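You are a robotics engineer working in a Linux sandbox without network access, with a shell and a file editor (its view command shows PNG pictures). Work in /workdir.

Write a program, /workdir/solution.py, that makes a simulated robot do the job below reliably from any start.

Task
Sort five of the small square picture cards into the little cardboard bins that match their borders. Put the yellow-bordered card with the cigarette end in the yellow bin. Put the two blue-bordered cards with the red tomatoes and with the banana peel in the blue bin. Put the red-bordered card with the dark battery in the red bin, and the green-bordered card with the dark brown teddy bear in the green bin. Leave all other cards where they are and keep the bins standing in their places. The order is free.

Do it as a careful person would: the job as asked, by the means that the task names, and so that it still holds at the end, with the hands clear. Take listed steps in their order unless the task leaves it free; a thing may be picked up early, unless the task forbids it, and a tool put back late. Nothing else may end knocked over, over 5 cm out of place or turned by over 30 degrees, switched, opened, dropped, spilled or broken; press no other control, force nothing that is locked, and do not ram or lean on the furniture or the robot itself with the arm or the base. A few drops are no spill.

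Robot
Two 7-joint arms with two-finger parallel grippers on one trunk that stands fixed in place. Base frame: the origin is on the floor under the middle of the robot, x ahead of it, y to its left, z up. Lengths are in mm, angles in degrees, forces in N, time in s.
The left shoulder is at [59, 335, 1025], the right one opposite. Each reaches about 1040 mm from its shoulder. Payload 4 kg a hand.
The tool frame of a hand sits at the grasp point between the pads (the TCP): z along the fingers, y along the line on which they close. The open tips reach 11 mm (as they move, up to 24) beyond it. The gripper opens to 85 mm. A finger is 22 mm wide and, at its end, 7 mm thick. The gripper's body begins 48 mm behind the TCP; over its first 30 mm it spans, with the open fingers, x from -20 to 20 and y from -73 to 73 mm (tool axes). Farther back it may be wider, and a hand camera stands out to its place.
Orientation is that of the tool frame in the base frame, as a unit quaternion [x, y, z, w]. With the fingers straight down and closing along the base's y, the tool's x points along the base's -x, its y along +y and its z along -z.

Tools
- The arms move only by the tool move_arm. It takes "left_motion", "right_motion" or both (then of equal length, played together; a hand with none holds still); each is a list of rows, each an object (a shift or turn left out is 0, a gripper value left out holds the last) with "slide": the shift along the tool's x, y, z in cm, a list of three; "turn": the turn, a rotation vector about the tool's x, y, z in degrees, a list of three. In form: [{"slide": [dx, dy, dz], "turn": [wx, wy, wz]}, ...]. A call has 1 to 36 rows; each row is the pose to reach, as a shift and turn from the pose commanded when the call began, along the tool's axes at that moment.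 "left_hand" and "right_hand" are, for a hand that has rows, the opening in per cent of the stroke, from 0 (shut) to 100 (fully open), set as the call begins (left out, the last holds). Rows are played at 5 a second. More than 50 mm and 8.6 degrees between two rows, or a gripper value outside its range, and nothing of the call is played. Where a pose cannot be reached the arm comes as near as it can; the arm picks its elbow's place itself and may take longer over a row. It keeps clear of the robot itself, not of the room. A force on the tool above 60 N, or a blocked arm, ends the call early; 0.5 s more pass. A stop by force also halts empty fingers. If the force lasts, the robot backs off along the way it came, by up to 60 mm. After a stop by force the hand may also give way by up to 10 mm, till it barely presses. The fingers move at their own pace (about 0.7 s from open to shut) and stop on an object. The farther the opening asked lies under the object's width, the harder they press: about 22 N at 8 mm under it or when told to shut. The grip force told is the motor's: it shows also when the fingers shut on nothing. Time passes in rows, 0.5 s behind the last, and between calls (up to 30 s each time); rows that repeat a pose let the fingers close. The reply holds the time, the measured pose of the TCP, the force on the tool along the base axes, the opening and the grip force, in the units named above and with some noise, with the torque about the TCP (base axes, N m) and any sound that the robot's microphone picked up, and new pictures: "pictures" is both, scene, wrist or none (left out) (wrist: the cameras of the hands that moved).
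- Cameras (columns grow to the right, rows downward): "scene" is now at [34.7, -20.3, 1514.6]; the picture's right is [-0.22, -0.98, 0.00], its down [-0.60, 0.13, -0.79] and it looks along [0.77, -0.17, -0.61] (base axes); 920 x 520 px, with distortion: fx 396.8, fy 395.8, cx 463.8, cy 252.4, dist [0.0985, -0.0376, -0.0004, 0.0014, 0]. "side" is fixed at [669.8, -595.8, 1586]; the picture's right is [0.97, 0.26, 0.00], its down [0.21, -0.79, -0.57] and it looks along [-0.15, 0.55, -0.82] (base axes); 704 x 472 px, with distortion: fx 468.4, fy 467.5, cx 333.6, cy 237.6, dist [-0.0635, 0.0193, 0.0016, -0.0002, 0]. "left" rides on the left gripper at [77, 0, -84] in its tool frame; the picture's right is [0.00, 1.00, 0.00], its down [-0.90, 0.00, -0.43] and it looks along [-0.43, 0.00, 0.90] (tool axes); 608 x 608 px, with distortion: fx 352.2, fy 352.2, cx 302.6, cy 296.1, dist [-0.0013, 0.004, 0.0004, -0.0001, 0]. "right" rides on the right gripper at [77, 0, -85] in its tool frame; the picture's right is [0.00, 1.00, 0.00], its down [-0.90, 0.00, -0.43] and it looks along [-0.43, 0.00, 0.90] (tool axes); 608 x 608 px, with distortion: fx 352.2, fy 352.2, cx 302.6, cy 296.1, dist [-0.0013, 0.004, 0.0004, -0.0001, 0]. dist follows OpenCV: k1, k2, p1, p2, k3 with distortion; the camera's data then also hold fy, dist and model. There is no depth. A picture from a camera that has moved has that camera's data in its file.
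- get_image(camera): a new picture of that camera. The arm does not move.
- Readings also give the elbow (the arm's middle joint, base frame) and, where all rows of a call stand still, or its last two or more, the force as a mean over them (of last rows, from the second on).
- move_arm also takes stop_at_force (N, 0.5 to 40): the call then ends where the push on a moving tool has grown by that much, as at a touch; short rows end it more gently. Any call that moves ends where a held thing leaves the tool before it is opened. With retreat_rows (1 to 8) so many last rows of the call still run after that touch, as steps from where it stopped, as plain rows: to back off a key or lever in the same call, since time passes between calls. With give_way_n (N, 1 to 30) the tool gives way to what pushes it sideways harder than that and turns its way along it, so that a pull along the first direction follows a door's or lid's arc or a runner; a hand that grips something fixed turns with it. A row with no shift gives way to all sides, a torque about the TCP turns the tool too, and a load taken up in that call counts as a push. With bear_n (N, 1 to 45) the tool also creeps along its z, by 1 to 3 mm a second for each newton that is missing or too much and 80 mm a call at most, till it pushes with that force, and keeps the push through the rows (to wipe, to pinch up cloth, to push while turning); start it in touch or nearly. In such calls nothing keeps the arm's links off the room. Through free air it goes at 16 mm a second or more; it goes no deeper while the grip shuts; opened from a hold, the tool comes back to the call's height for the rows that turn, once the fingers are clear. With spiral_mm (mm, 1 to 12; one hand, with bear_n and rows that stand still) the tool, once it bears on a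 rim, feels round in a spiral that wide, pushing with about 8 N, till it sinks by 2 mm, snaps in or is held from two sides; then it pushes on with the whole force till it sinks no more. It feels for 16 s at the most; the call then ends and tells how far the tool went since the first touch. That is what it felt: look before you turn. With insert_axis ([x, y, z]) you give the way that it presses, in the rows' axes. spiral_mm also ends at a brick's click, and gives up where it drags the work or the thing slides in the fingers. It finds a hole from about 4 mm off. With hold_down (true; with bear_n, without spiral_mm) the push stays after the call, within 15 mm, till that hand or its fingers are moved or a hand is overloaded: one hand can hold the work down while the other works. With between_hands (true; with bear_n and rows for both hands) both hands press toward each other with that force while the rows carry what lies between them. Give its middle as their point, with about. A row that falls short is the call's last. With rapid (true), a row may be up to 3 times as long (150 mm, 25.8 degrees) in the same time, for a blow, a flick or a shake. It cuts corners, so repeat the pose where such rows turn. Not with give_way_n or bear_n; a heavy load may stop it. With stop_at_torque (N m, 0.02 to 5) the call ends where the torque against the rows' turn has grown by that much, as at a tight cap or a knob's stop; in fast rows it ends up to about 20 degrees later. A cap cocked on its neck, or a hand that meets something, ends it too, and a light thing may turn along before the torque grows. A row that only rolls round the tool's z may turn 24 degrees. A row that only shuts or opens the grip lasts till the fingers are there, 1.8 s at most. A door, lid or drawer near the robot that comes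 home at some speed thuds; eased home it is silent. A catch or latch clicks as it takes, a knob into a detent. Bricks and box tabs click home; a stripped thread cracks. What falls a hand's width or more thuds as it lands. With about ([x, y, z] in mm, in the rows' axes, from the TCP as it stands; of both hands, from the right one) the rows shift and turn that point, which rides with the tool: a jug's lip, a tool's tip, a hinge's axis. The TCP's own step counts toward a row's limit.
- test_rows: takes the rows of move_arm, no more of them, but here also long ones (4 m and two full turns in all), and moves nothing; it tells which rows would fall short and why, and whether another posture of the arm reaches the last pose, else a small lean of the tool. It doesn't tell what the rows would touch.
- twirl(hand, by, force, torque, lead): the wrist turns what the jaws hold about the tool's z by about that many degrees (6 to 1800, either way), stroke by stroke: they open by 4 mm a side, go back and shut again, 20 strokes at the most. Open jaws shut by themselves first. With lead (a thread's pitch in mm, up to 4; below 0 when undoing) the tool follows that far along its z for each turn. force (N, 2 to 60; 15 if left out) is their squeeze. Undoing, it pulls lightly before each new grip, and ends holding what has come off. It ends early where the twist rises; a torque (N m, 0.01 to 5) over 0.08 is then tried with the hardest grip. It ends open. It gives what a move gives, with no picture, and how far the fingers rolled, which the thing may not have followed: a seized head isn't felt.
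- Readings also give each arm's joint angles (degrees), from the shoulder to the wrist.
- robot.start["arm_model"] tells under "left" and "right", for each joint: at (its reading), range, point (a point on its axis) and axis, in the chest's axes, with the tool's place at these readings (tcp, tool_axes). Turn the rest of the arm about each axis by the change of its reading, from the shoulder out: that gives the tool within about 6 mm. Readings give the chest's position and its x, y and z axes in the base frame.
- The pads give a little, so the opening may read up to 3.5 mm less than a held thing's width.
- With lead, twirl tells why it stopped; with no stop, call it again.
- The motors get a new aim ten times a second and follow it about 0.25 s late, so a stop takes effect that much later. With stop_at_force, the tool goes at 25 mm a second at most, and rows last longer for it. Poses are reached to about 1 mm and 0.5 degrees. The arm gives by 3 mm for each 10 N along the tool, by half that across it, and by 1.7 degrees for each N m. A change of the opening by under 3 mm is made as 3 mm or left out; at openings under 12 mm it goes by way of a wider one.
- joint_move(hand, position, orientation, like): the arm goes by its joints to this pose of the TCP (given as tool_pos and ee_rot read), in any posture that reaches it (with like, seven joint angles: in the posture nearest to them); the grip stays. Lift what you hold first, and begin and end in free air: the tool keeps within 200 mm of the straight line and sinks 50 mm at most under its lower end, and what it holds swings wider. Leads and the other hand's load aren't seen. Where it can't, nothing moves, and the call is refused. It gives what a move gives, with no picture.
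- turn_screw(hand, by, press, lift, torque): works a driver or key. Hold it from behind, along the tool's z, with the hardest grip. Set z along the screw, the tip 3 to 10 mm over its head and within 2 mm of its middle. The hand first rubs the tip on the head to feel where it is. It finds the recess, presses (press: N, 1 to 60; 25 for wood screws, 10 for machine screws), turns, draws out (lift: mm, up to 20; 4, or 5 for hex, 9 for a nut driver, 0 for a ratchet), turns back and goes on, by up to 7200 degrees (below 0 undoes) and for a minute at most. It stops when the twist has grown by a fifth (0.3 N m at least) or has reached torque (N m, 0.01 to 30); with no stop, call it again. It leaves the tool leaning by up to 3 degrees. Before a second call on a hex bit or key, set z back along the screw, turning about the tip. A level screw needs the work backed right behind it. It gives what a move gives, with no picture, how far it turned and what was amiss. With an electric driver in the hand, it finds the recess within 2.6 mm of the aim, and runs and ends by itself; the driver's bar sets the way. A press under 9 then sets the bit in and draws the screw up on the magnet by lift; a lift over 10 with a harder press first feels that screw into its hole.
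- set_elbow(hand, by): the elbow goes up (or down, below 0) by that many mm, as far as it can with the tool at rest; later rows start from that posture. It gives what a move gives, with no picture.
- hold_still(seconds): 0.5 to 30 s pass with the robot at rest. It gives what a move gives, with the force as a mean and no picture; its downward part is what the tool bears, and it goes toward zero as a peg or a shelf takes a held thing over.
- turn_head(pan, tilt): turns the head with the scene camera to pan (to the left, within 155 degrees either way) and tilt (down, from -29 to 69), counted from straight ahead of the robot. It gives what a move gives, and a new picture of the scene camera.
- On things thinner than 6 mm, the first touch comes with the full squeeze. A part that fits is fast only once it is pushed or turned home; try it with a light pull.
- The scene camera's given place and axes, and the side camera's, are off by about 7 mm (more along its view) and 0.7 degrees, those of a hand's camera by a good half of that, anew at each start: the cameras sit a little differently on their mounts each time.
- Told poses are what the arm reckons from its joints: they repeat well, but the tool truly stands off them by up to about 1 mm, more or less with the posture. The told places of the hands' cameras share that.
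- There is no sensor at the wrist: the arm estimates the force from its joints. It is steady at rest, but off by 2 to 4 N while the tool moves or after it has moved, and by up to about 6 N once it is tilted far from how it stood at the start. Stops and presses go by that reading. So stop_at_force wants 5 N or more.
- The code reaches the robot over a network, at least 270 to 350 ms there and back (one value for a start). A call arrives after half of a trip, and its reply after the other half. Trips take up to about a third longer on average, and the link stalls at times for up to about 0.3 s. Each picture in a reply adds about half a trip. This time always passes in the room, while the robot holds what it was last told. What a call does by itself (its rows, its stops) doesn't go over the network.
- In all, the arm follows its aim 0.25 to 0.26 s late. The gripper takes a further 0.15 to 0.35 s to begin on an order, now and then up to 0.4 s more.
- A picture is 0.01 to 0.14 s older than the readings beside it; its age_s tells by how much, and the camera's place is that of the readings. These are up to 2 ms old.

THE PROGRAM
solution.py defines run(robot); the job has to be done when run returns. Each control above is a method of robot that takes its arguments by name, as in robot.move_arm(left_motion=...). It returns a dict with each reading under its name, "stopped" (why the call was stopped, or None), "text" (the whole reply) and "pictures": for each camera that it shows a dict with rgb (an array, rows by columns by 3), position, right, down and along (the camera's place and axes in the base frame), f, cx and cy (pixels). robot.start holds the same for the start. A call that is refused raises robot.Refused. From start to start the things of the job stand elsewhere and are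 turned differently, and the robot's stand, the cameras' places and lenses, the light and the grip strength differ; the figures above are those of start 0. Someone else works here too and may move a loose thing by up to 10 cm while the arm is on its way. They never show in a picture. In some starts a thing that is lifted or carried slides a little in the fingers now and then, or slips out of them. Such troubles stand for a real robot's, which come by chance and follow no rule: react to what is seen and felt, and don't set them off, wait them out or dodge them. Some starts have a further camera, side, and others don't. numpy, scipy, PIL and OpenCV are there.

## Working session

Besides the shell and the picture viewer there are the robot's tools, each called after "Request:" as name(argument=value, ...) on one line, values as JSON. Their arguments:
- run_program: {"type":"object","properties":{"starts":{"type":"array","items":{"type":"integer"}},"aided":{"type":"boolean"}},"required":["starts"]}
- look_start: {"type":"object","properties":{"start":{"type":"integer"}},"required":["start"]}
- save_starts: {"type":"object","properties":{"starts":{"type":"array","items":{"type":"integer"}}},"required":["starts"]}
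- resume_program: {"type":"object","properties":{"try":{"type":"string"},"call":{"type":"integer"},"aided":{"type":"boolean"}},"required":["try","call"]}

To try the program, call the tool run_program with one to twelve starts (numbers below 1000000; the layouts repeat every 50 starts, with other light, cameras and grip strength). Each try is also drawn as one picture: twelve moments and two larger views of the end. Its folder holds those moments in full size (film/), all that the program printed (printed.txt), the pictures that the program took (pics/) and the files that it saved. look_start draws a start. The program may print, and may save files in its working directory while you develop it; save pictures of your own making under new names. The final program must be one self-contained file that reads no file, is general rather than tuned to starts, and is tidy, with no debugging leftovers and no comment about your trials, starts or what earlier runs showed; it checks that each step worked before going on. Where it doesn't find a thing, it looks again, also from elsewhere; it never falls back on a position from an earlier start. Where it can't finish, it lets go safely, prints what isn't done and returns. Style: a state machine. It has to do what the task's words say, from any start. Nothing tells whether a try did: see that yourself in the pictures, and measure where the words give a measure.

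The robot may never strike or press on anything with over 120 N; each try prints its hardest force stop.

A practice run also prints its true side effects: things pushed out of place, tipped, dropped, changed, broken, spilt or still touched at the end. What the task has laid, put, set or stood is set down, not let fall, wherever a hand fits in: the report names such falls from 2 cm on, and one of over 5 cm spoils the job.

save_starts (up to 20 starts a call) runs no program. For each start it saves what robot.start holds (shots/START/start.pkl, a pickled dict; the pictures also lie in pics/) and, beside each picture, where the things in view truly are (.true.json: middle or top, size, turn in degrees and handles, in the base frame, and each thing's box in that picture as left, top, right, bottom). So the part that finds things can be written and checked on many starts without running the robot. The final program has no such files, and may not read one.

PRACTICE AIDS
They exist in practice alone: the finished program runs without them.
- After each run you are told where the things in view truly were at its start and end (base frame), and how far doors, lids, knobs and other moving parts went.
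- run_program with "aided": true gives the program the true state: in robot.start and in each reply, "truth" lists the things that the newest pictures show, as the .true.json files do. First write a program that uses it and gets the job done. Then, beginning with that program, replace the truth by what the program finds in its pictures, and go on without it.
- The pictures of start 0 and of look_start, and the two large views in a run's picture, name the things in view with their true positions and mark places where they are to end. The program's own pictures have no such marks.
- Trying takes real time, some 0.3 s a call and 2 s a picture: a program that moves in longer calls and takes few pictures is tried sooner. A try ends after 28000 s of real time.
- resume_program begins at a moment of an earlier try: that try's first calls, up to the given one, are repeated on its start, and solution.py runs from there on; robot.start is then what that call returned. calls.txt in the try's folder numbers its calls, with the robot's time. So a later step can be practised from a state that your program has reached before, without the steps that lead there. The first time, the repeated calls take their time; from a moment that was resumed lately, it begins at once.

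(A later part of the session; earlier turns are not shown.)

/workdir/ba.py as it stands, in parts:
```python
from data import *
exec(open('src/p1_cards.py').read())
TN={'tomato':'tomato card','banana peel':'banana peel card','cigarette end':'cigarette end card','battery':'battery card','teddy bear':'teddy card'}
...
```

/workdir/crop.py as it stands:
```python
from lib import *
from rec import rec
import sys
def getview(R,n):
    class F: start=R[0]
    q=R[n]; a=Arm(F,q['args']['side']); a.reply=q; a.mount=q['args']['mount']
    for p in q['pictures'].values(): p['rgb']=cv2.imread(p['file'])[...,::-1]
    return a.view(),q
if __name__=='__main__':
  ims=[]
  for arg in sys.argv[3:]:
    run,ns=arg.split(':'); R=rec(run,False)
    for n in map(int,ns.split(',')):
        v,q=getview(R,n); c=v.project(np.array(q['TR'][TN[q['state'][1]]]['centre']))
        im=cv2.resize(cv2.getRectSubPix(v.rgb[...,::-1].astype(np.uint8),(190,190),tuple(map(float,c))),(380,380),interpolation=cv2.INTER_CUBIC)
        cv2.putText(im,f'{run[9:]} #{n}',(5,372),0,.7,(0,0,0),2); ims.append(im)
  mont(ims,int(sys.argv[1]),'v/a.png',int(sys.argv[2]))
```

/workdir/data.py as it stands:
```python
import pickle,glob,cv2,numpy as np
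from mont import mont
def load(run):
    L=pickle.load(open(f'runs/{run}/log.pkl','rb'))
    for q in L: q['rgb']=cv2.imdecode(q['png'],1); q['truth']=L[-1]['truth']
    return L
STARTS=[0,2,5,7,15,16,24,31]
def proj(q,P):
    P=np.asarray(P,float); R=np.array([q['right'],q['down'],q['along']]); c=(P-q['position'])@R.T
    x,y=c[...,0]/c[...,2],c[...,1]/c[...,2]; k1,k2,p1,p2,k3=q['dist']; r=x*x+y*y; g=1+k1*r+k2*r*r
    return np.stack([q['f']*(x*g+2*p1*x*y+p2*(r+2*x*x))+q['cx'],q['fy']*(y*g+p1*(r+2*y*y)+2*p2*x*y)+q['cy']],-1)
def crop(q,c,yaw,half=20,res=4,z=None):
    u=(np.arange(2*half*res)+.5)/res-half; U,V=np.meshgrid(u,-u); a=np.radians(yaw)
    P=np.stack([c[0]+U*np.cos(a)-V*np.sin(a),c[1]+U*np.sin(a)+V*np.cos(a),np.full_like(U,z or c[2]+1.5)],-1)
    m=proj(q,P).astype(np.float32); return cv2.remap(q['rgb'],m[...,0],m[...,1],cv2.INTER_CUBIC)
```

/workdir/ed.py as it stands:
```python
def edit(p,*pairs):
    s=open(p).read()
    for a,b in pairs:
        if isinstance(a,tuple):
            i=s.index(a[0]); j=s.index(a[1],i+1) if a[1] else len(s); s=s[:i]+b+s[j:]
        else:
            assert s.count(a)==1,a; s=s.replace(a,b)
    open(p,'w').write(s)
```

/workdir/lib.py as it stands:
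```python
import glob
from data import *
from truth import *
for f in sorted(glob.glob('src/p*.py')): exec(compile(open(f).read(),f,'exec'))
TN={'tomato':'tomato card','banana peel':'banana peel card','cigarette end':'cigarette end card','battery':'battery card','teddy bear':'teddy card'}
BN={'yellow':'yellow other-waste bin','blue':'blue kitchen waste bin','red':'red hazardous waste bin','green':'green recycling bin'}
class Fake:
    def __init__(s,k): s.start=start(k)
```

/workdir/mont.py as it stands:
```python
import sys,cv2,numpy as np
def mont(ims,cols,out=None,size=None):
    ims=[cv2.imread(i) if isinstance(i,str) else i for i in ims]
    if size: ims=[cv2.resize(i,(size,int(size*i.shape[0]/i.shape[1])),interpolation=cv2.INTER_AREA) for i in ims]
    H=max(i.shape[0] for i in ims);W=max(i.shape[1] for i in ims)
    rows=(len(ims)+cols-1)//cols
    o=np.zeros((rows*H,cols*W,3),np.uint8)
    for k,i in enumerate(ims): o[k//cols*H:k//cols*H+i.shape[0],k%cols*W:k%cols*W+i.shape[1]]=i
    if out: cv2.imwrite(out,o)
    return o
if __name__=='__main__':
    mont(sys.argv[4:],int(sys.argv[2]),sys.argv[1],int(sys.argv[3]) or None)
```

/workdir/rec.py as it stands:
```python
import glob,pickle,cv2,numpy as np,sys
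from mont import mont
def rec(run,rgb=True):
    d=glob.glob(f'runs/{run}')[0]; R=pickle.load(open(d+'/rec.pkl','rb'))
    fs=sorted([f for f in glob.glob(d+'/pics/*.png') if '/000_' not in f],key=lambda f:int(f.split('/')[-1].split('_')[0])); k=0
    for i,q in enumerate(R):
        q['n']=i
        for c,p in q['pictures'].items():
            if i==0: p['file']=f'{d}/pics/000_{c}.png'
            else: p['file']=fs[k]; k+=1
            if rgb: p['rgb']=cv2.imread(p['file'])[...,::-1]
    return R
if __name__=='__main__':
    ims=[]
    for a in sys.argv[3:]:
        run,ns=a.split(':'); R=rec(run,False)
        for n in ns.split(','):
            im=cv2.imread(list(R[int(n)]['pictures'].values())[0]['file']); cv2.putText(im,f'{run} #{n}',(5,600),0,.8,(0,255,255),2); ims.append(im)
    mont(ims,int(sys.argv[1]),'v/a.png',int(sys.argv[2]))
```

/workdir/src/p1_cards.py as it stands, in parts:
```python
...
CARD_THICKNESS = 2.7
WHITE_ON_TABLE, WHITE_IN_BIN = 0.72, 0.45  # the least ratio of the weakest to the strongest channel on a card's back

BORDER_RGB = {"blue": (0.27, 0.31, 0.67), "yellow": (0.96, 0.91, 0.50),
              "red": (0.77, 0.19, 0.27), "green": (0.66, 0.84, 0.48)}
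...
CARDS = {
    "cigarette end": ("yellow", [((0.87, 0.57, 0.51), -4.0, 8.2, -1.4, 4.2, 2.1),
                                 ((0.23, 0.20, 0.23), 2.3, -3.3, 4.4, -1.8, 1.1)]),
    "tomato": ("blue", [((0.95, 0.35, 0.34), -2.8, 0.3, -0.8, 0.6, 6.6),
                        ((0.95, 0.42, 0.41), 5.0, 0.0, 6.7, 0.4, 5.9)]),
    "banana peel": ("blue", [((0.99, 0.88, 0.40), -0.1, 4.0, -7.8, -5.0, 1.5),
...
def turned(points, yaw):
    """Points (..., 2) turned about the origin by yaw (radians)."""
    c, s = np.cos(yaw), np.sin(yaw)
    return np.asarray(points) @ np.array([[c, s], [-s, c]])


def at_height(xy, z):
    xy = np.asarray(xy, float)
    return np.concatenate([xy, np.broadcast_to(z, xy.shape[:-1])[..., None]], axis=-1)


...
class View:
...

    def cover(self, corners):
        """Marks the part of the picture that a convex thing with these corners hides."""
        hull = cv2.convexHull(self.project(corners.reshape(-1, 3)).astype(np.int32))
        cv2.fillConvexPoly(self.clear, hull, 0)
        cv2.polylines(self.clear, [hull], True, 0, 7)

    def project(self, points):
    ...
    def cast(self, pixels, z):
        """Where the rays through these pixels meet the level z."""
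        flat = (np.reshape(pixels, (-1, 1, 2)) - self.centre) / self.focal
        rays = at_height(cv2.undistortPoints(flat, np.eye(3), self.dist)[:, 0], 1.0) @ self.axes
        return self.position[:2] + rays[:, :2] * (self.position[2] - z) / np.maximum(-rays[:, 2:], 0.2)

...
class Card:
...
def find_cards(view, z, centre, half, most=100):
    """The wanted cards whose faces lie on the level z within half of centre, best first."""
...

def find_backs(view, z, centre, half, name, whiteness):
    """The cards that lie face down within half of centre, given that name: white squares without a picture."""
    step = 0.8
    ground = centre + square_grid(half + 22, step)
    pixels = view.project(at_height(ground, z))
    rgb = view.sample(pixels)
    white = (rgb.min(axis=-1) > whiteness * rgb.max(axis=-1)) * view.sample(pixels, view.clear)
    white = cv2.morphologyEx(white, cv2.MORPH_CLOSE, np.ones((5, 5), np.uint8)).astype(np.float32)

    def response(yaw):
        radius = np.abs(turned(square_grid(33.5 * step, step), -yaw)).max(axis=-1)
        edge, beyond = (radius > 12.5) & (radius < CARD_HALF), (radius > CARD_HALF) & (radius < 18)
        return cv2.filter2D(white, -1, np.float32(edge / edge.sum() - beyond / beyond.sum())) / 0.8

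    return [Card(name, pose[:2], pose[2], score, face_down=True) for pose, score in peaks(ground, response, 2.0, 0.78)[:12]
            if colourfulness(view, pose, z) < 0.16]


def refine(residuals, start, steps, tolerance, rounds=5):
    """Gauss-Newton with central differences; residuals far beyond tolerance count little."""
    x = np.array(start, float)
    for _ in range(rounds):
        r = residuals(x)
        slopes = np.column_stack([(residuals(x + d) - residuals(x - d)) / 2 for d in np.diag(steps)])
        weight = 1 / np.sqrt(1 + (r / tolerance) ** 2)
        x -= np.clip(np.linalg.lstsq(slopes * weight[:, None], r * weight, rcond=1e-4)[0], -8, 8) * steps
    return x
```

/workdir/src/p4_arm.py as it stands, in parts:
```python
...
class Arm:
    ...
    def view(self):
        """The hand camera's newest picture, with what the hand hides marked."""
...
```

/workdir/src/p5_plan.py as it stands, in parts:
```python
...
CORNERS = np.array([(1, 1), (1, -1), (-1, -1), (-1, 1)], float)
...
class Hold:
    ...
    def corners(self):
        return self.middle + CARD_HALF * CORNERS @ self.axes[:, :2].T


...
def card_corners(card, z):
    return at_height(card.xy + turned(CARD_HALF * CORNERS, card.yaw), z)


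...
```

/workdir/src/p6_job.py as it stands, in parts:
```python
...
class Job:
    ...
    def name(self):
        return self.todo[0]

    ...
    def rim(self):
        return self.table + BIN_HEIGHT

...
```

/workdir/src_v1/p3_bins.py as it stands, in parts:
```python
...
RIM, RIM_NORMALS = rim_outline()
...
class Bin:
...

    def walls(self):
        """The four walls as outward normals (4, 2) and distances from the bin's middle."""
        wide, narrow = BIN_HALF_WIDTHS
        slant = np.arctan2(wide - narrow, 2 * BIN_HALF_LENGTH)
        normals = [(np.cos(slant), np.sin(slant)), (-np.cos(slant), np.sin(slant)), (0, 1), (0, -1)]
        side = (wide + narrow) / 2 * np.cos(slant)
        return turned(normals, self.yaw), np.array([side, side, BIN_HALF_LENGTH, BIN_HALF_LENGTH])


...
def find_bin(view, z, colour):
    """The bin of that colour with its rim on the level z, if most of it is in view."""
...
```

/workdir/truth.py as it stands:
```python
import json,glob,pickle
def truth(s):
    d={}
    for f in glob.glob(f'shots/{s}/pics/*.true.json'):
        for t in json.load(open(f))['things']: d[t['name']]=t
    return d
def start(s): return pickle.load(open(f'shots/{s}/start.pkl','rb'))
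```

View /workdir/v/a.png

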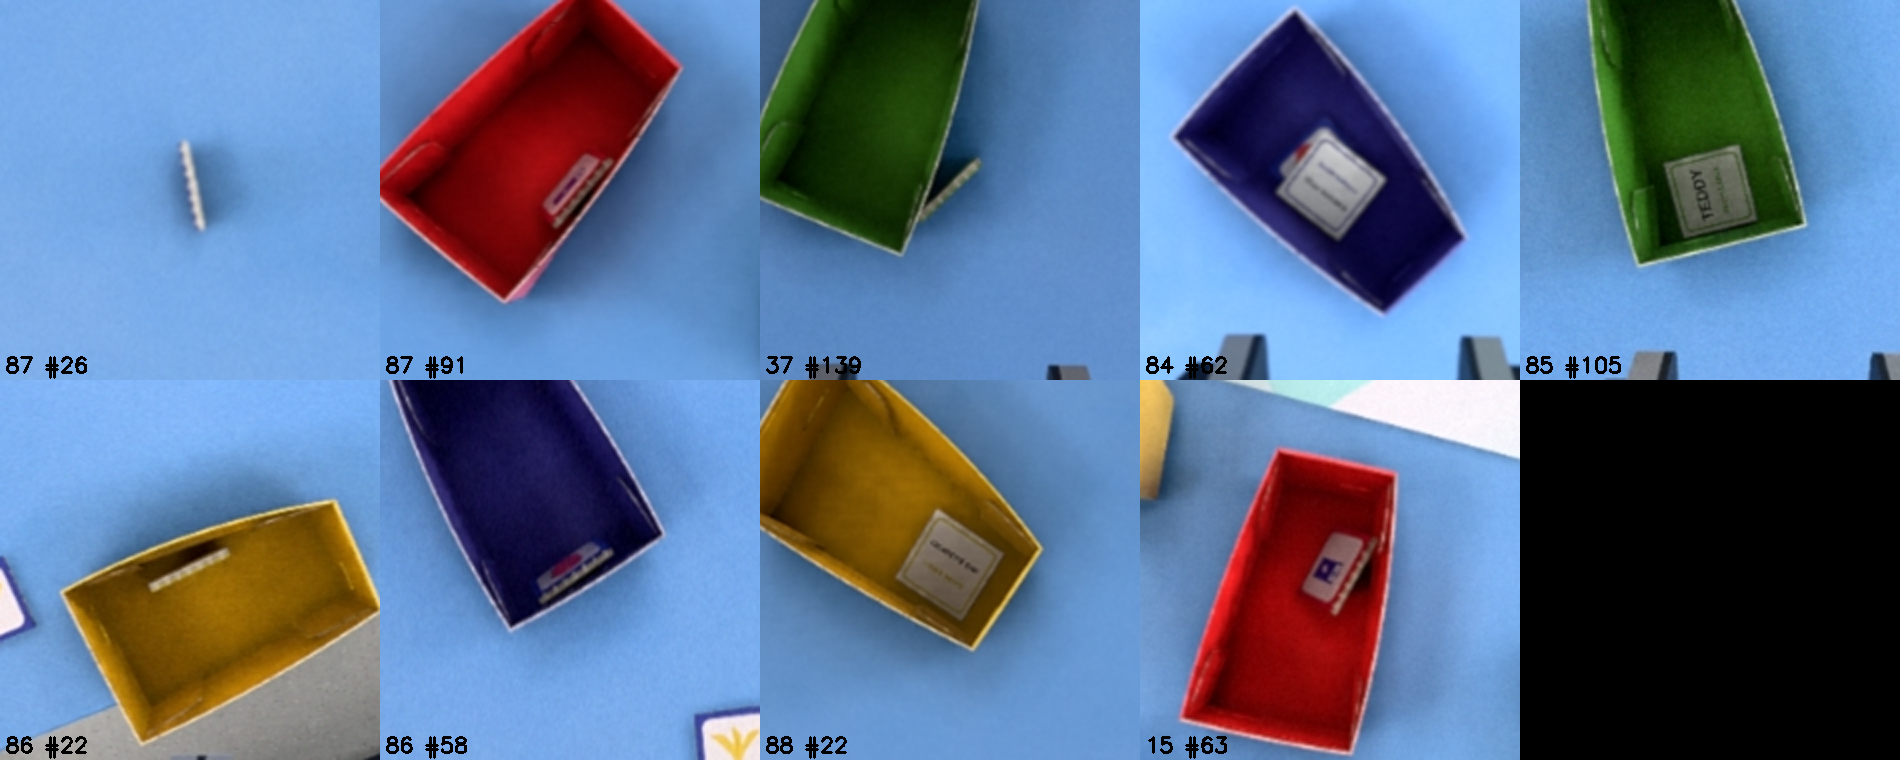

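```bash
cd /workdir && cat > t15.py <<'EOF'
from lib import *
from crop import getview
from rec import rec
from mont import mont
def oddmap(view, outline):
    region = cv2.fillConvexPoly(np.zeros_like(view.clear), cv2.convexHull(view.project(outline).astype(np.int32)), 1) & view.clear
    rgb=cv2.GaussianBlur(view.rgb,(0,0),0.8)
    pale=(rgb.min(axis=-1))/(rgb.max(axis=-1)+10)
    hues=(rgb+5)/(rgb+5).sum(axis=-1,keepdims=True)
    return region*(pale-np.median(pale[region>0])), region*np.linalg.norm(hues-np.median(hues[region>0],axis=0),axis=-1)
ims=[]
for run,n,inb in [('015_start87',26,0),('014_start37',139,0),('015_start87',91,1),('015_start84',62,1),('015_start85',105,1),('015_start86',22,1),('015_start86',58,1),('015_start88',22,1),('011_start15',63,1)]:
    R=rec(run,False); v,q=getview(R,n); name=q['state'][1]; c3=np.array(q['TR'][TN[name]]['centre'])
    bins={c:find_bin(v,810,c) for c in BORDER_RGB}; g=bins[CARDS[name][0]]
    if inb: outline=at_height(g.xy+turned(RIM-2*RIM_NORMALS,g.yaw),810.)
    else:
        outline=at_height(c3[:2]+100*CORNERS,760.)
        for b in bins.values():
            if b: v.cover(np.array([at_height(b.xy+turned(RIM,b.yaw),z) for z in (760.,810.)]))
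    a,b=oddmap(v,outline); c=tuple(map(float,v.project(c3)))
    for m in (v.rgb[...,::-1], cv2.applyColorMap(np.clip(a*510,0,255).astype(np.uint8),cv2.COLORMAP_JET), cv2.applyColorMap(np.clip(b*850,0,255).astype(np.uint8),cv2.COLORMAP_JET)):
        ims.append(cv2.resize(cv2.getRectSubPix(m.astype(np.uint8),(130,130),c),(260,260),interpolation=cv2.INTER_NEAREST))
mont(ims,9,'v/a.png',210)
EOF
python t15.py
```

```text
(no output)
```

View /workdir/v/a.png

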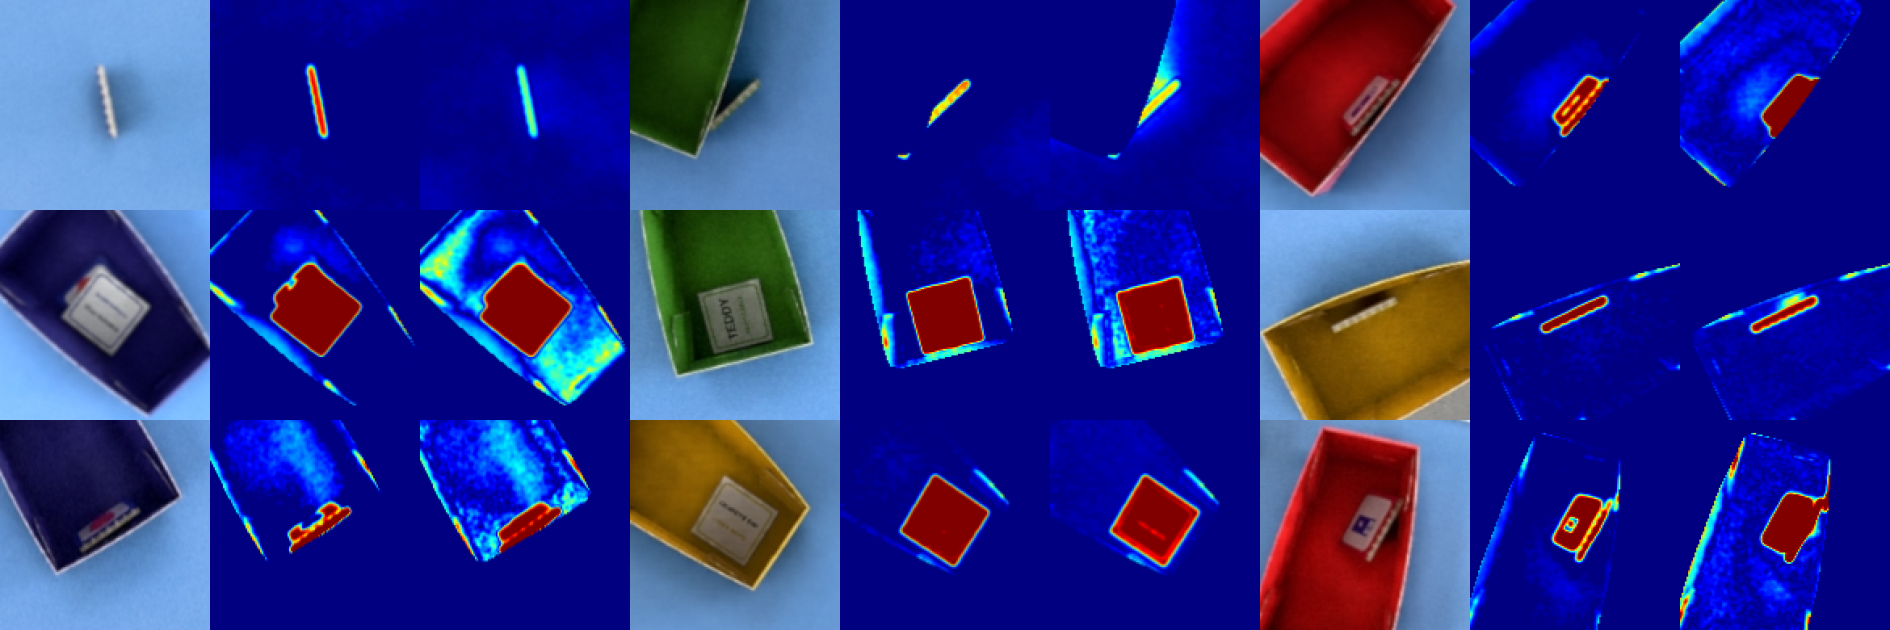

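```bash
cd /workdir && cp -r src src_v2 && cat > /tmp/e1.py <<'EOF'
import sys; sys.path.insert(0,'/workdir')
from ed import edit
edit('src/p1_cards.py',
("WHITE_ON_TABLE, WHITE_IN_BIN = 0.72, 0.45  # the least ratio of the weakest to the strongest channel on a card's back\n",""),
("def find_backs(view, z, centre, half, name, whiteness):","def find_backs(view, z, centre, half, name):"),
("(rgb.min(axis=-1) > whiteness * rgb.max(axis=-1))","(rgb.min(axis=-1) > 0.72 * rgb.max(axis=-1))"),
('''    def cover(self, corners):
        """Marks the part of the picture that a convex thing with these corners hides."""
        hull = cv2.convexHull(self.project(corners.reshape(-1, 3)).astype(np.int32))
''','''    def silhouette(self, corners):
        """The outline in the picture of a convex thing with these corners."""
        return cv2.convexHull(self.project(corners.reshape(-1, 3)).astype(np.int32))

    def cover(self, corners):
        """Marks the part of the picture that a convex thing with these corners hides."""
        hull = self.silhouette(corners)
'''),
('''def refine(residuals''','''def find_patches(view, region, z, name):
    """The pale patches as long as a card within a region (n, 3), taken for cards that stand or lean up to the level z.

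    The yaw of each runs along its length."""
    within = cv2.fillConvexPoly(np.zeros_like(view.clear), view.silhouette(region), 1) & view.clear
    if not within.any():
        return []
    rgb = cv2.GaussianBlur(view.rgb, (0, 0), 0.8)
    paleness = rgb.min(axis=-1) / (rgb.max(axis=-1) + 10)
    pale = within * (paleness > np.percentile(paleness[within > 0], 30) + 0.24)
    pale = cv2.morphologyEx(pale, cv2.MORPH_CLOSE, np.ones((3, 3), np.uint8))
    patches = []
    for outline in cv2.findContours(pale, cv2.RETR_EXTERNAL, cv2.CHAIN_APPROX_SIMPLE)[0]:
        xy, sides, degrees = cv2.minAreaRect(view.cast(outline, z).astype(np.float32))
        if 19 < max(sides) < 40 and min(sides) > 2:
            patches.append(Card(name, np.array(xy), np.radians(degrees + 90 * np.argmax(sides)), 1.0, face_down=True))
            patches[-1].sides = sides
    return patches


def refine(residuals'''))
edit('src/p3_bins.py',
('''    def walls(self):''','''    def rim(self, z, inset=0.0):
        """Points (n, 3) round the rim, on the level z."""
        return at_height(self.xy + turned(RIM - inset * RIM_NORMALS, self.yaw), z)

    def walls(self):'''))
EOF
python /tmp/e1.py && cat > t16.py <<'EOF'
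from lib import *
from crop import getview
from rec import rec
import sys,os
for d in sorted(glob.glob('runs/'+sys.argv[1])):
    run=d[5:]; R=rec(run,False); nv=0
    for n,q in enumerate(R):
        if not n or not q['pictures'] or q['state'][0]!='VERIFY': continue
        v,q=getview(R,n); name=q['state'][1]; t=q['TR'][TN[name]]; c3=np.array(t['centre'])
        bins={c:find_bin(v,810,c) for c in BORDER_RGB}; bins={c:b for c,b in bins.items() if b}
        fl=[c for c in find_cards(v,762.7,c3[:2],140,25) if c.likeness>0.7]
        for c in fl: v.cover(card_corners(c,762.7))
        out=[]
        def desc(p):
            k=min(q['TR'],key=lambda k:np.linalg.norm(q['TR'][k]['centre'][:2]-p.xy)+99*('bin' in k)); u=q['TR'][k]
            return (np.round(p.sides).tolist(),k[:8],round(np.linalg.norm(u['centre'][:2]-p.xy)),u.get('tilt'))
        for c,b in bins.items():
            if np.linalg.norm(b.xy-c3[:2])<130: out+=[(c,desc(p)) for p in find_patches(v,b.rim(810.,3),785.,name)]
        for b in bins.values(): v.cover(np.array([b.rim(760.),b.rim(810.)]))
        out+=[('T',desc(p)) for p in find_patches(v,at_height(c3[:2]+110*CORNERS,760.),785.,name) if np.linalg.norm(p.xy-c3[:2])<60]
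        if out or name not in [c.name for c in fl]: print(run,n,name[:3],'seen' if name in [c.name for c in fl] else 'UNSEEN',round(c3[2]-760),t['tilt'],out)
        for p in q['pictures'].values(): del p['rgb']
EOF
(python t16.py '01[1235]*' > /tmp/a.txt &  python t16.py '014*' > /tmp/b.txt; wait); cat /tmp/a.txt /tmp/b.txt
```

```text
011_start11 77 ted seen 3 0 [('green', ([32.0, 2.0], 'teddy ca', 26, 0)), ('green', ([21.0, 3.0], 'teddy ca', 41, 0))]
011_start12 45 ban seen 6 0 [('blue', ([26.0, 2.0], 'banana p', 21, 0))]
011_start13 24 cig UNSEEN 1 180 [('T', ([28.0, 28.0], 'cigarett', 3, 180))]
011_start13 31 cig UNSEEN 1 180 [('T', ([28.0, 28.0], 'cigarett', 2, 180))]
011_start13 42 cig UNSEEN 3 180 [('blue', ([2.0, 25.0], 'banana p', 117, 0)), ('yellow', ([29.0, 29.0], 'cigarett', 1, 180))]
011_start13 54 tom seen 3 0 [('yellow', ([29.0, 26.0], 'cigarett', 6, 180))]
011_start13 66 ban seen 6 0 [('yellow', ([29.0, 26.0], 'cigarett', 6, 180))]
011_start14 62 bat seen 3 0 [('blue', ([4.0, 19.0], 'tomato c', 40, 0))]
011_start15 52 ban seen 6 0 [('blue', ([24.0, 4.0], 'tomato c', 9, 0))]
011_start15 63 bat UNSEEN 16 61 [('red', ([17.0, 30.0], 'battery ', 3, 61))]
011_start15 94 ted seen 1 0 [('blue', ([22.0, 3.0], 'tomato c', 5, 0)), ('blue', ([4.0, 29.0], 'tomato c', 48, 0))]
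011_start22 37 tom seen 3 0 [('blue', ([2.0, 23.0], 'tomato c', 45, 0))]
011_start22 49 ban seen 6 0 [('blue', ([2.0, 22.0], 'banana p', 44, 0))]
011_start22 74 ted seen 3 0 [('green', ([19.0, 2.0], 'teddy ca', 41, 0))]
012_start16 16 cig UNSEEN 1 180 [('blue', ([23.0, 3.0], 'cigarett', 131, 180)), ('T', ([29.0, 29.0], 'cigarett', 3, 180))]
012_start16 28 cig UNSEEN 3 180 [('yellow', ([29.0, 29.0], 'cigarett', 1, 180))]
012_start16 36 tom UNSEEN 1 180 [('blue', ([22.0, 2.0], 'tomato c', 121, 180)), ('T', ([28.0, 29.0], 'tomato c', 3, 180))]
012_start16 48 tom UNSEEN 3 180 [('blue', ([30.0, 30.0], 'tomato c', 1, 180))]
012_start16 60 ban seen 6 0 [('blue', ([6.0, 30.0], 'tomato c', 12, 180))]
012_start23 32 tom seen 3 0 [('blue', ([21.0, 2.0], 'tomato c', 42, 0)), ('yellow', ([16.0, 27.0], 'cigarett', 3, 0))]
012_start23 44 ban seen 6 0 [('blue', ([20.0, 2.0], 'banana p', 37, 0)), ('yellow', ([15.0, 27.0], 'cigarett', 3, 0))]
012_start24 16 cig UNSEEN 1 180 [('T', ([29.0, 29.0], 'cigarett', 5, 180))]
012_start24 28 cig UNSEEN 3 180 [('blue', ([31.0, 3.0], 'blue kit', 31, 0)), ('blue', ([32.0, 3.0], 'blue kit', 50, 0)), ('yellow', ([30.0, 30.0], 'cigarett', 1, 180))]
012_start24 46 tom seen 3 0 [('yellow', ([29.0, 28.0], 'cigarett', 11, 180))]
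012_start24 58 ban seen 6 0 [('yellow', ([29.0, 28.0], 'cigarett', 11, 180))]
013_start27 64 bat seen 3 0 [('yellow', ([27.0, 21.0], 'cigarett', 6, 0))]
013_start28 44 ban seen 6 0 [('blue', ([4.0, 24.0], 'tomato c', 9, 0))]
013_start30 69 ted seen 3 0 [('green', ([2.0, 26.0], 'teddy ca', 29, 0))]
013_start33 69 ted seen 3 0 [('green', ([20.0, 4.0], 'teddy ca', 40, 0))]
015_start84 17 cig UNSEEN 3 180 [('yellow', ([30.0, 30.0], 'cigarett', 3, 180))]
015_start84 26 tom UNSEEN 1 180 [('blue', ([22.0, 3.0], 'tomato c', 95, 180)), ('T', ([28.0, 28.0], 'tomato c', 1, 180))]
015_start84 35 tom seen 1 0 [('blue', ([22.0, 2.0], 'tomato c', 86, 0))]
015_start84 42 tom seen 1 0 [('blue', ([25.0, 4.0], 'tomato c', 106, 0))]
015_start84 62 ban UNSEEN 6 180 [('blue', ([34.0, 32.0], 'tomato c', 4, 0))]
015_start84 88 bat UNSEEN 1 180 [('T', ([28.0, 28.0], 'battery ', 2, 180))]
015_start84 95 bat UNSEEN 1 180 [('T', ([28.0, 28.0], 'battery ', 1, 180))]
015_start84 120 ted UNSEEN 3 180 [('green', ([30.0, 29.0], 'teddy ca', 3, 180))]
015_start85 16 cig UNSEEN 1 180 [('T', ([28.0, 28.0], 'cigarett', 2, 180))]
015_start85 45 tom UNSEEN 1 180 [('T', ([28.0, 28.0], 'tomato c', 4, 180))]
015_start85 63 ban UNSEEN 1 180 [('blue', ([21.0, 2.0], 'tomato c', 41, 0)), ('blue', ([22.0, 3.0], 'tomato c', 55, 0)), ('T', ([28.0, 28.0], 'banana p', 3, 180))]
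015_start85 70 ban UNSEEN 1 180 [('blue', ([23.0, 3.0], 'tomato c', 43, 0)), ('blue', ([34.0, 3.0], 'tomato c', 38, 0)), ('blue', ([21.0, 3.0], 'tomato c', 55, 0)), ('T', ([28.0, 28.0], 'banana p', 3, 180))]
015_start85 79 ban seen 1 0 [('blue', ([23.0, 3.0], 'tomato c', 42, 0)), ('blue', ([27.0, 2.0], 'tomato c', 37, 0)), ('blue', ([24.0, 3.0], 'tomato c', 55, 0))]
015_start85 86 ban seen 1 0 [('blue', ([23.0, 3.0], 'tomato c', 42, 0)), ('blue', ([36.0, 3.0], 'tomato c', 37, 0)), ('blue', ([22.0, 3.0], 'tomato c', 55, 0))]
015_start85 96 bat UNSEEN 3 180 [('red', ([29.0, 29.0], 'battery ', 2, 180))]
015_start85 105 ted UNSEEN 3 180 [('green', ([32.0, 30.0], 'teddy ca', 3, 180)), ('green', ([20.0, 2.0], 'teddy ca', 69, 180))]
015_start85 133 ban seen 6 0 [('blue', ([7.0, 25.0], 'tomato c', 8, 0))]
015_start86 17 cig UNSEEN 51 0 [('yellow', ([34.0, 17.0], 'cigarett', 8, 0)), ('T', ([29.0, 11.0], 'cigarett', 11, 0)), ('T', ([36.0, 15.0], 'cigarett', 12, 0))]
015_start86 22 cig UNSEEN 17 90 [('yellow', ([4.0, 32.0], 'cigarett', 1, 90))]
015_start86 53 tom UNSEEN 51 0 [('blue', ([34.0, 24.0], 'tomato c', 6, 0)), ('T', ([15.0, 33.0], 'tomato c', 10, 0))]
015_start86 58 tom UNSEEN 17 78 [('blue', ([9.0, 31.0], 'tomato c', 1, 78))]
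015_start86 85 ban UNSEEN 1 180 [('blue', ([7.0, 31.0], 'tomato c', 1, 78)), ('T', ([28.0, 28.0], 'banana p', 1, 180))]
015_start86 94 ban seen 3 0 [('blue', ([9.0, 31.0], 'tomato c', 1, 78))]
015_start86 104 bat UNSEEN 1 180 [('T', ([29.0, 29.0], 'battery ', 4, 180))]
015_start86 133 ted UNSEEN 3 180 [('green', ([30.0, 30.0], 'teddy ca', 1, 180))]
015_start87 17 cig UNSEEN 3 180 [('yellow', ([30.0, 30.0], 'cigarett', 2, 180))]
015_start87 26 tom UNSEEN 15 90 [('T', ([29.0, 3.0], 'tomato c', 1, 90))]
015_start87 62 ban UNSEEN 1 180 [('blue', ([2.0, 20.0], 'cigarett', 100, 180)), ('yellow', ([30.0, 27.0], 'cigarett', 6, 180)), ('T', ([28.0, 28.0], 'banana p', 3, 180))]
015_start87 71 ban seen 1 0 [('blue', ([2.0, 21.0], 'cigarett', 99, 180)), ('yellow', ([30.0, 27.0], 'cigarett', 7, 180))]
015_start87 76 ban seen 1 0 [('blue', ([3.0, 21.0], 'cigarett', 100, 180))]
015_start87 86 bat UNSEEN 51 0 [('red', ([16.0, 34.0], 'battery ', 11, 0)), ('green', ([2.0, 19.0], 'light bu', 143, 0)), ('T', ([13.0, 30.0], 'battery ', 10, 0))]
015_start87 91 bat UNSEEN 17 74 [('red', ([9.0, 30.0], 'battery ', 2, 74))]
015_start87 124 ted UNSEEN 1 180 [('green', ([4.0, 21.0], 'teddy ca', 78, 180)), ('T', ([27.0, 28.0], 'teddy ca', 1, 180))]
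015_start87 156 ban seen 3 0 [('yellow', ([30.0, 25.0], 'cigarett', 4, 180))]
015_start88 17 cig UNSEEN 51 0 [('yellow', ([14.0, 32.0], 'cigarett', 11, 0)), ('T', ([13.0, 29.0], 'cigarett', 8, 0)), ('T', ([19.0, 36.0], 'cigarett', 8, 0))]
015_start88 22 cig UNSEEN 3 180 [('yellow', ([29.0, 29.0], 'cigarett', 1, 180))]
015_start88 49 tom UNSEEN 1 180 [('T', ([28.0, 28.0], 'tomato c', 3, 180))]
015_start88 83 ban UNSEEN 1 180 [('blue', ([2.0, 20.0], 'tomato c', 41, 0)), ('yellow', ([29.0, 24.0], 'cigarett', 11, 180)), ('T', ([28.0, 28.0], 'banana p', 5, 180))]
015_start88 92 ban seen 1 0 [('blue', ([2.0, 22.0], 'tomato c', 44, 0)), ('yellow', ([29.0, 29.0], 'cigarett', 14, 180))]
015_start88 113 bat UNSEEN 1 180 [('T', ([29.0, 29.0], 'battery ', 2, 180))]
015_start88 131 ted UNSEEN 3 180 [('green', ([30.0, 30.0], 'teddy ca', 3, 180))]
014_start34 23 cig UNSEEN 1 180 [('T', ([25.0, 28.0], 'cigarett', 3, 180))]
014_start34 55 tom seen 3 0 [('blue', ([22.0, 2.0], 'tomato c', 43, 0))]
014_start34 65 ban seen 1 0 [('blue', ([23.0, 2.0], 'tomato c', 43, 0))]
014_start34 75 ban UNSEEN 1 180 [('T', ([28.0, 27.0], 'banana p', 2, 180))]
014_start34 85 ban seen 1 0 [('blue', ([24.0, 3.0], 'tomato c', 43, 0))]
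014_start34 97 ban seen 6 0 [('blue', ([15.0, 29.0], 'tomato c', 7, 0))]
014_start34 108 bat UNSEEN 1 180 [('T', ([29.0, 29.0], 'battery ', 3, 180))]
014_start34 141 ted UNSEEN 3 180 [('green', ([30.0, 30.0], 'teddy ca', 2, 180))]
014_start35 17 cig UNSEEN 1 180 [('T', ([29.0, 29.0], 'cigarett', 1, 180))]
014_start35 61 tom UNSEEN 3 180 [('blue', ([30.0, 30.0], 'tomato c', 2, 180))]
014_start35 71 ban seen 1 0 [('blue', ([30.0, 30.0], 'tomato c', 4, 180)), ('blue', ([23.0, 2.0], 'tomato c', 36, 180))]
014_start35 81 ban UNSEEN 1 180 [('blue', ([30.0, 30.0], 'tomato c', 3, 180)), ('T', ([28.0, 28.0], 'banana p', 2, 180))]
014_start35 92 bat UNSEEN -745 90 []
014_start35 136 ted UNSEEN 1 180 [('green', ([20.0, 2.0], 'teddy ca', 90, 180)), ('T', ([29.0, 29.0], 'teddy ca', 3, 180))]
014_start35 143 ted UNSEEN 1 180 [('green', ([22.0, 3.0], 'light bu', 84, 0)), ('T', ([28.0, 29.0], 'teddy ca', 1, 180))]
014_start35 153 ted seen 1 0 [('green', ([20.0, 2.0], 'teddy ca', 88, 0)), ('green', ([24.0, 3.0], 'teddy ca', 79, 0))]
014_start35 160 ted seen 1 0 [('green', ([20.0, 2.0], 'teddy ca', 129, 0)), ('green', ([22.0, 3.0], 'light bu', 86, 0))]
014_start36 18 cig UNSEEN -759 180 []
014_start36 52 tom UNSEEN 51 0 [('blue', ([34.0, 18.0], 'tomato c', 9, 0)), ('T', ([30.0, 13.0], 'tomato c', 10, 0))]
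014_start36 58 tom UNSEEN 51 0 [('blue', ([35.0, 20.0], 'tomato c', 10, 0)), ('blue', ([23.0, 3.0], 'tomato c', 63, 0)), ('T', ([28.0, 7.0], 'tomato c', 11, 0))]
014_start36 64 tom UNSEEN 3 180 [('blue', ([30.0, 30.0], 'tomato c', 3, 180)), ('blue', ([23.0, 2.0], 'tomato c', 40, 180))]
014_start36 74 ban seen 1 0 [('blue', ([22.0, 2.0], 'tomato c', 46, 180)), ('blue', ([30.0, 30.0], 'tomato c', 4, 180))]
014_start36 85 bat UNSEEN 3 180 [('red', ([29.0, 29.0], 'battery ', 2, 180))]
014_start36 95 ted UNSEEN -759 0 []
014_start37 17 cig seen 1 0 [('blue', ([2.0, 20.0], 'cigarett', 101, 0))]
014_start37 24 cig seen 1 0 [('blue', ([2.0, 20.0], 'blue kit', 46, 0))]
014_start37 34 cig UNSEEN 1 180 [('T', ([28.0, 28.0], 'cigarett', 2, 180))]
014_start37 41 cig UNSEEN 1 180 [('blue', ([3.0, 23.0], 'cigarett', 124, 180)), ('T', ([28.0, 28.0], 'cigarett', 2, 180))]
014_start37 51 tom UNSEEN 51 0 [('blue', ([15.0, 34.0], 'tomato c', 11, 0)), ('T', ([11.0, 28.0], 'tomato c', 8, 0))]
014_start37 57 tom UNSEEN 3 180 [('blue', ([30.0, 30.0], 'tomato c', 4, 180)), ('blue', ([2.0, 23.0], 'tomato c', 37, 180)), ('T', ([28.0, 28.0], 'cigarett', 7, 180))]
014_start37 67 ban seen 1 0 [('blue', ([2.0, 22.0], 'cigarett', 20, 180)), ('blue', ([30.0, 30.0], 'tomato c', 4, 180)), ('blue', ([2.0, 24.0], 'tomato c', 38, 180))]
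014_start37 77 ban UNSEEN 6 180 [('blue', ([35.0, 37.0], 'banana p', 4, 180))]
014_start37 97 bat UNSEEN 1 180 [('T', ([29.0, 29.0], 'battery ', 4, 180))]
014_start37 118 bat UNSEEN 1 180 [('T', ([28.0, 28.0], 'battery ', 3, 180))]
014_start37 129 ted UNSEEN 1 180 [('T', ([27.0, 28.0], 'teddy ca', 1, 180))]
014_start37 139 ted UNSEEN 15 90 [('green', ([3.0, 20.0], 'teddy ca', 67, 90)), ('T', ([4.0, 25.0], 'teddy ca', 3, 90))]
014_start37 171 bat UNSEEN 3 180 [('red', ([29.0, 29.0], 'battery ', 1, 180))]
014_start37 179 cig UNSEEN 1 180 [('blue', ([2.0, 23.0], 'banana p', 34, 180)), ('blue', ([36.0, 38.0], 'tomato c', 2, 180)), ('T', ([28.0, 28.0], 'cigarett', 1, 180))]
014_start37 189 cig seen 1 0 [('blue', ([2.0, 20.0], 'tomato c', 52, 180)), ('blue', ([3.0, 21.0], 'banana p', 32, 180)), ('blue', ([36.0, 37.0], 'tomato c', 2, 180))]
014_start38 18 cig UNSEEN 1 180 [('T', ([28.0, 28.0], 'cigarett', 2, 180))]
014_start38 56 tom seen 1 0 [('blue', ([2.0, 21.0], 'tomato c', 85, 0))]
014_start38 66 tom UNSEEN 3 180 [('blue', ([2.0, 20.0], 'tomato c', 47, 180)), ('blue', ([29.0, 30.0], 'tomato c', 2, 180)), ('blue', ([2.0, 23.0], 'tomato c', 33, 180))]
014_start38 81 ban UNSEEN 1 180 [('blue', ([30.0, 30.0], 'tomato c', 3, 180)), ('blue', ([2.0, 22.0], 'tomato c', 34, 180)), ('T', ([28.0, 28.0], 'banana p', 3, 180))]
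014_start38 92 bat UNSEEN 1 180 [('T', ([28.0, 28.0], 'battery ', 1, 180))]
014_start38 119 bat UNSEEN 1 180 [('T', ([28.0, 28.0], 'battery ', 1, 180))]
014_start38 129 ted UNSEEN 1 180 [('T', ([28.0, 28.0], 'teddy ca', 0, 180))]
014_start38 139 ted UNSEEN 1 180 [('T', ([28.0, 28.0], 'teddy ca', 2, 180))]
014_start38 176 bat UNSEEN 3 180 [('red', ([29.0, 29.0], 'battery ', 1, 180))]
```

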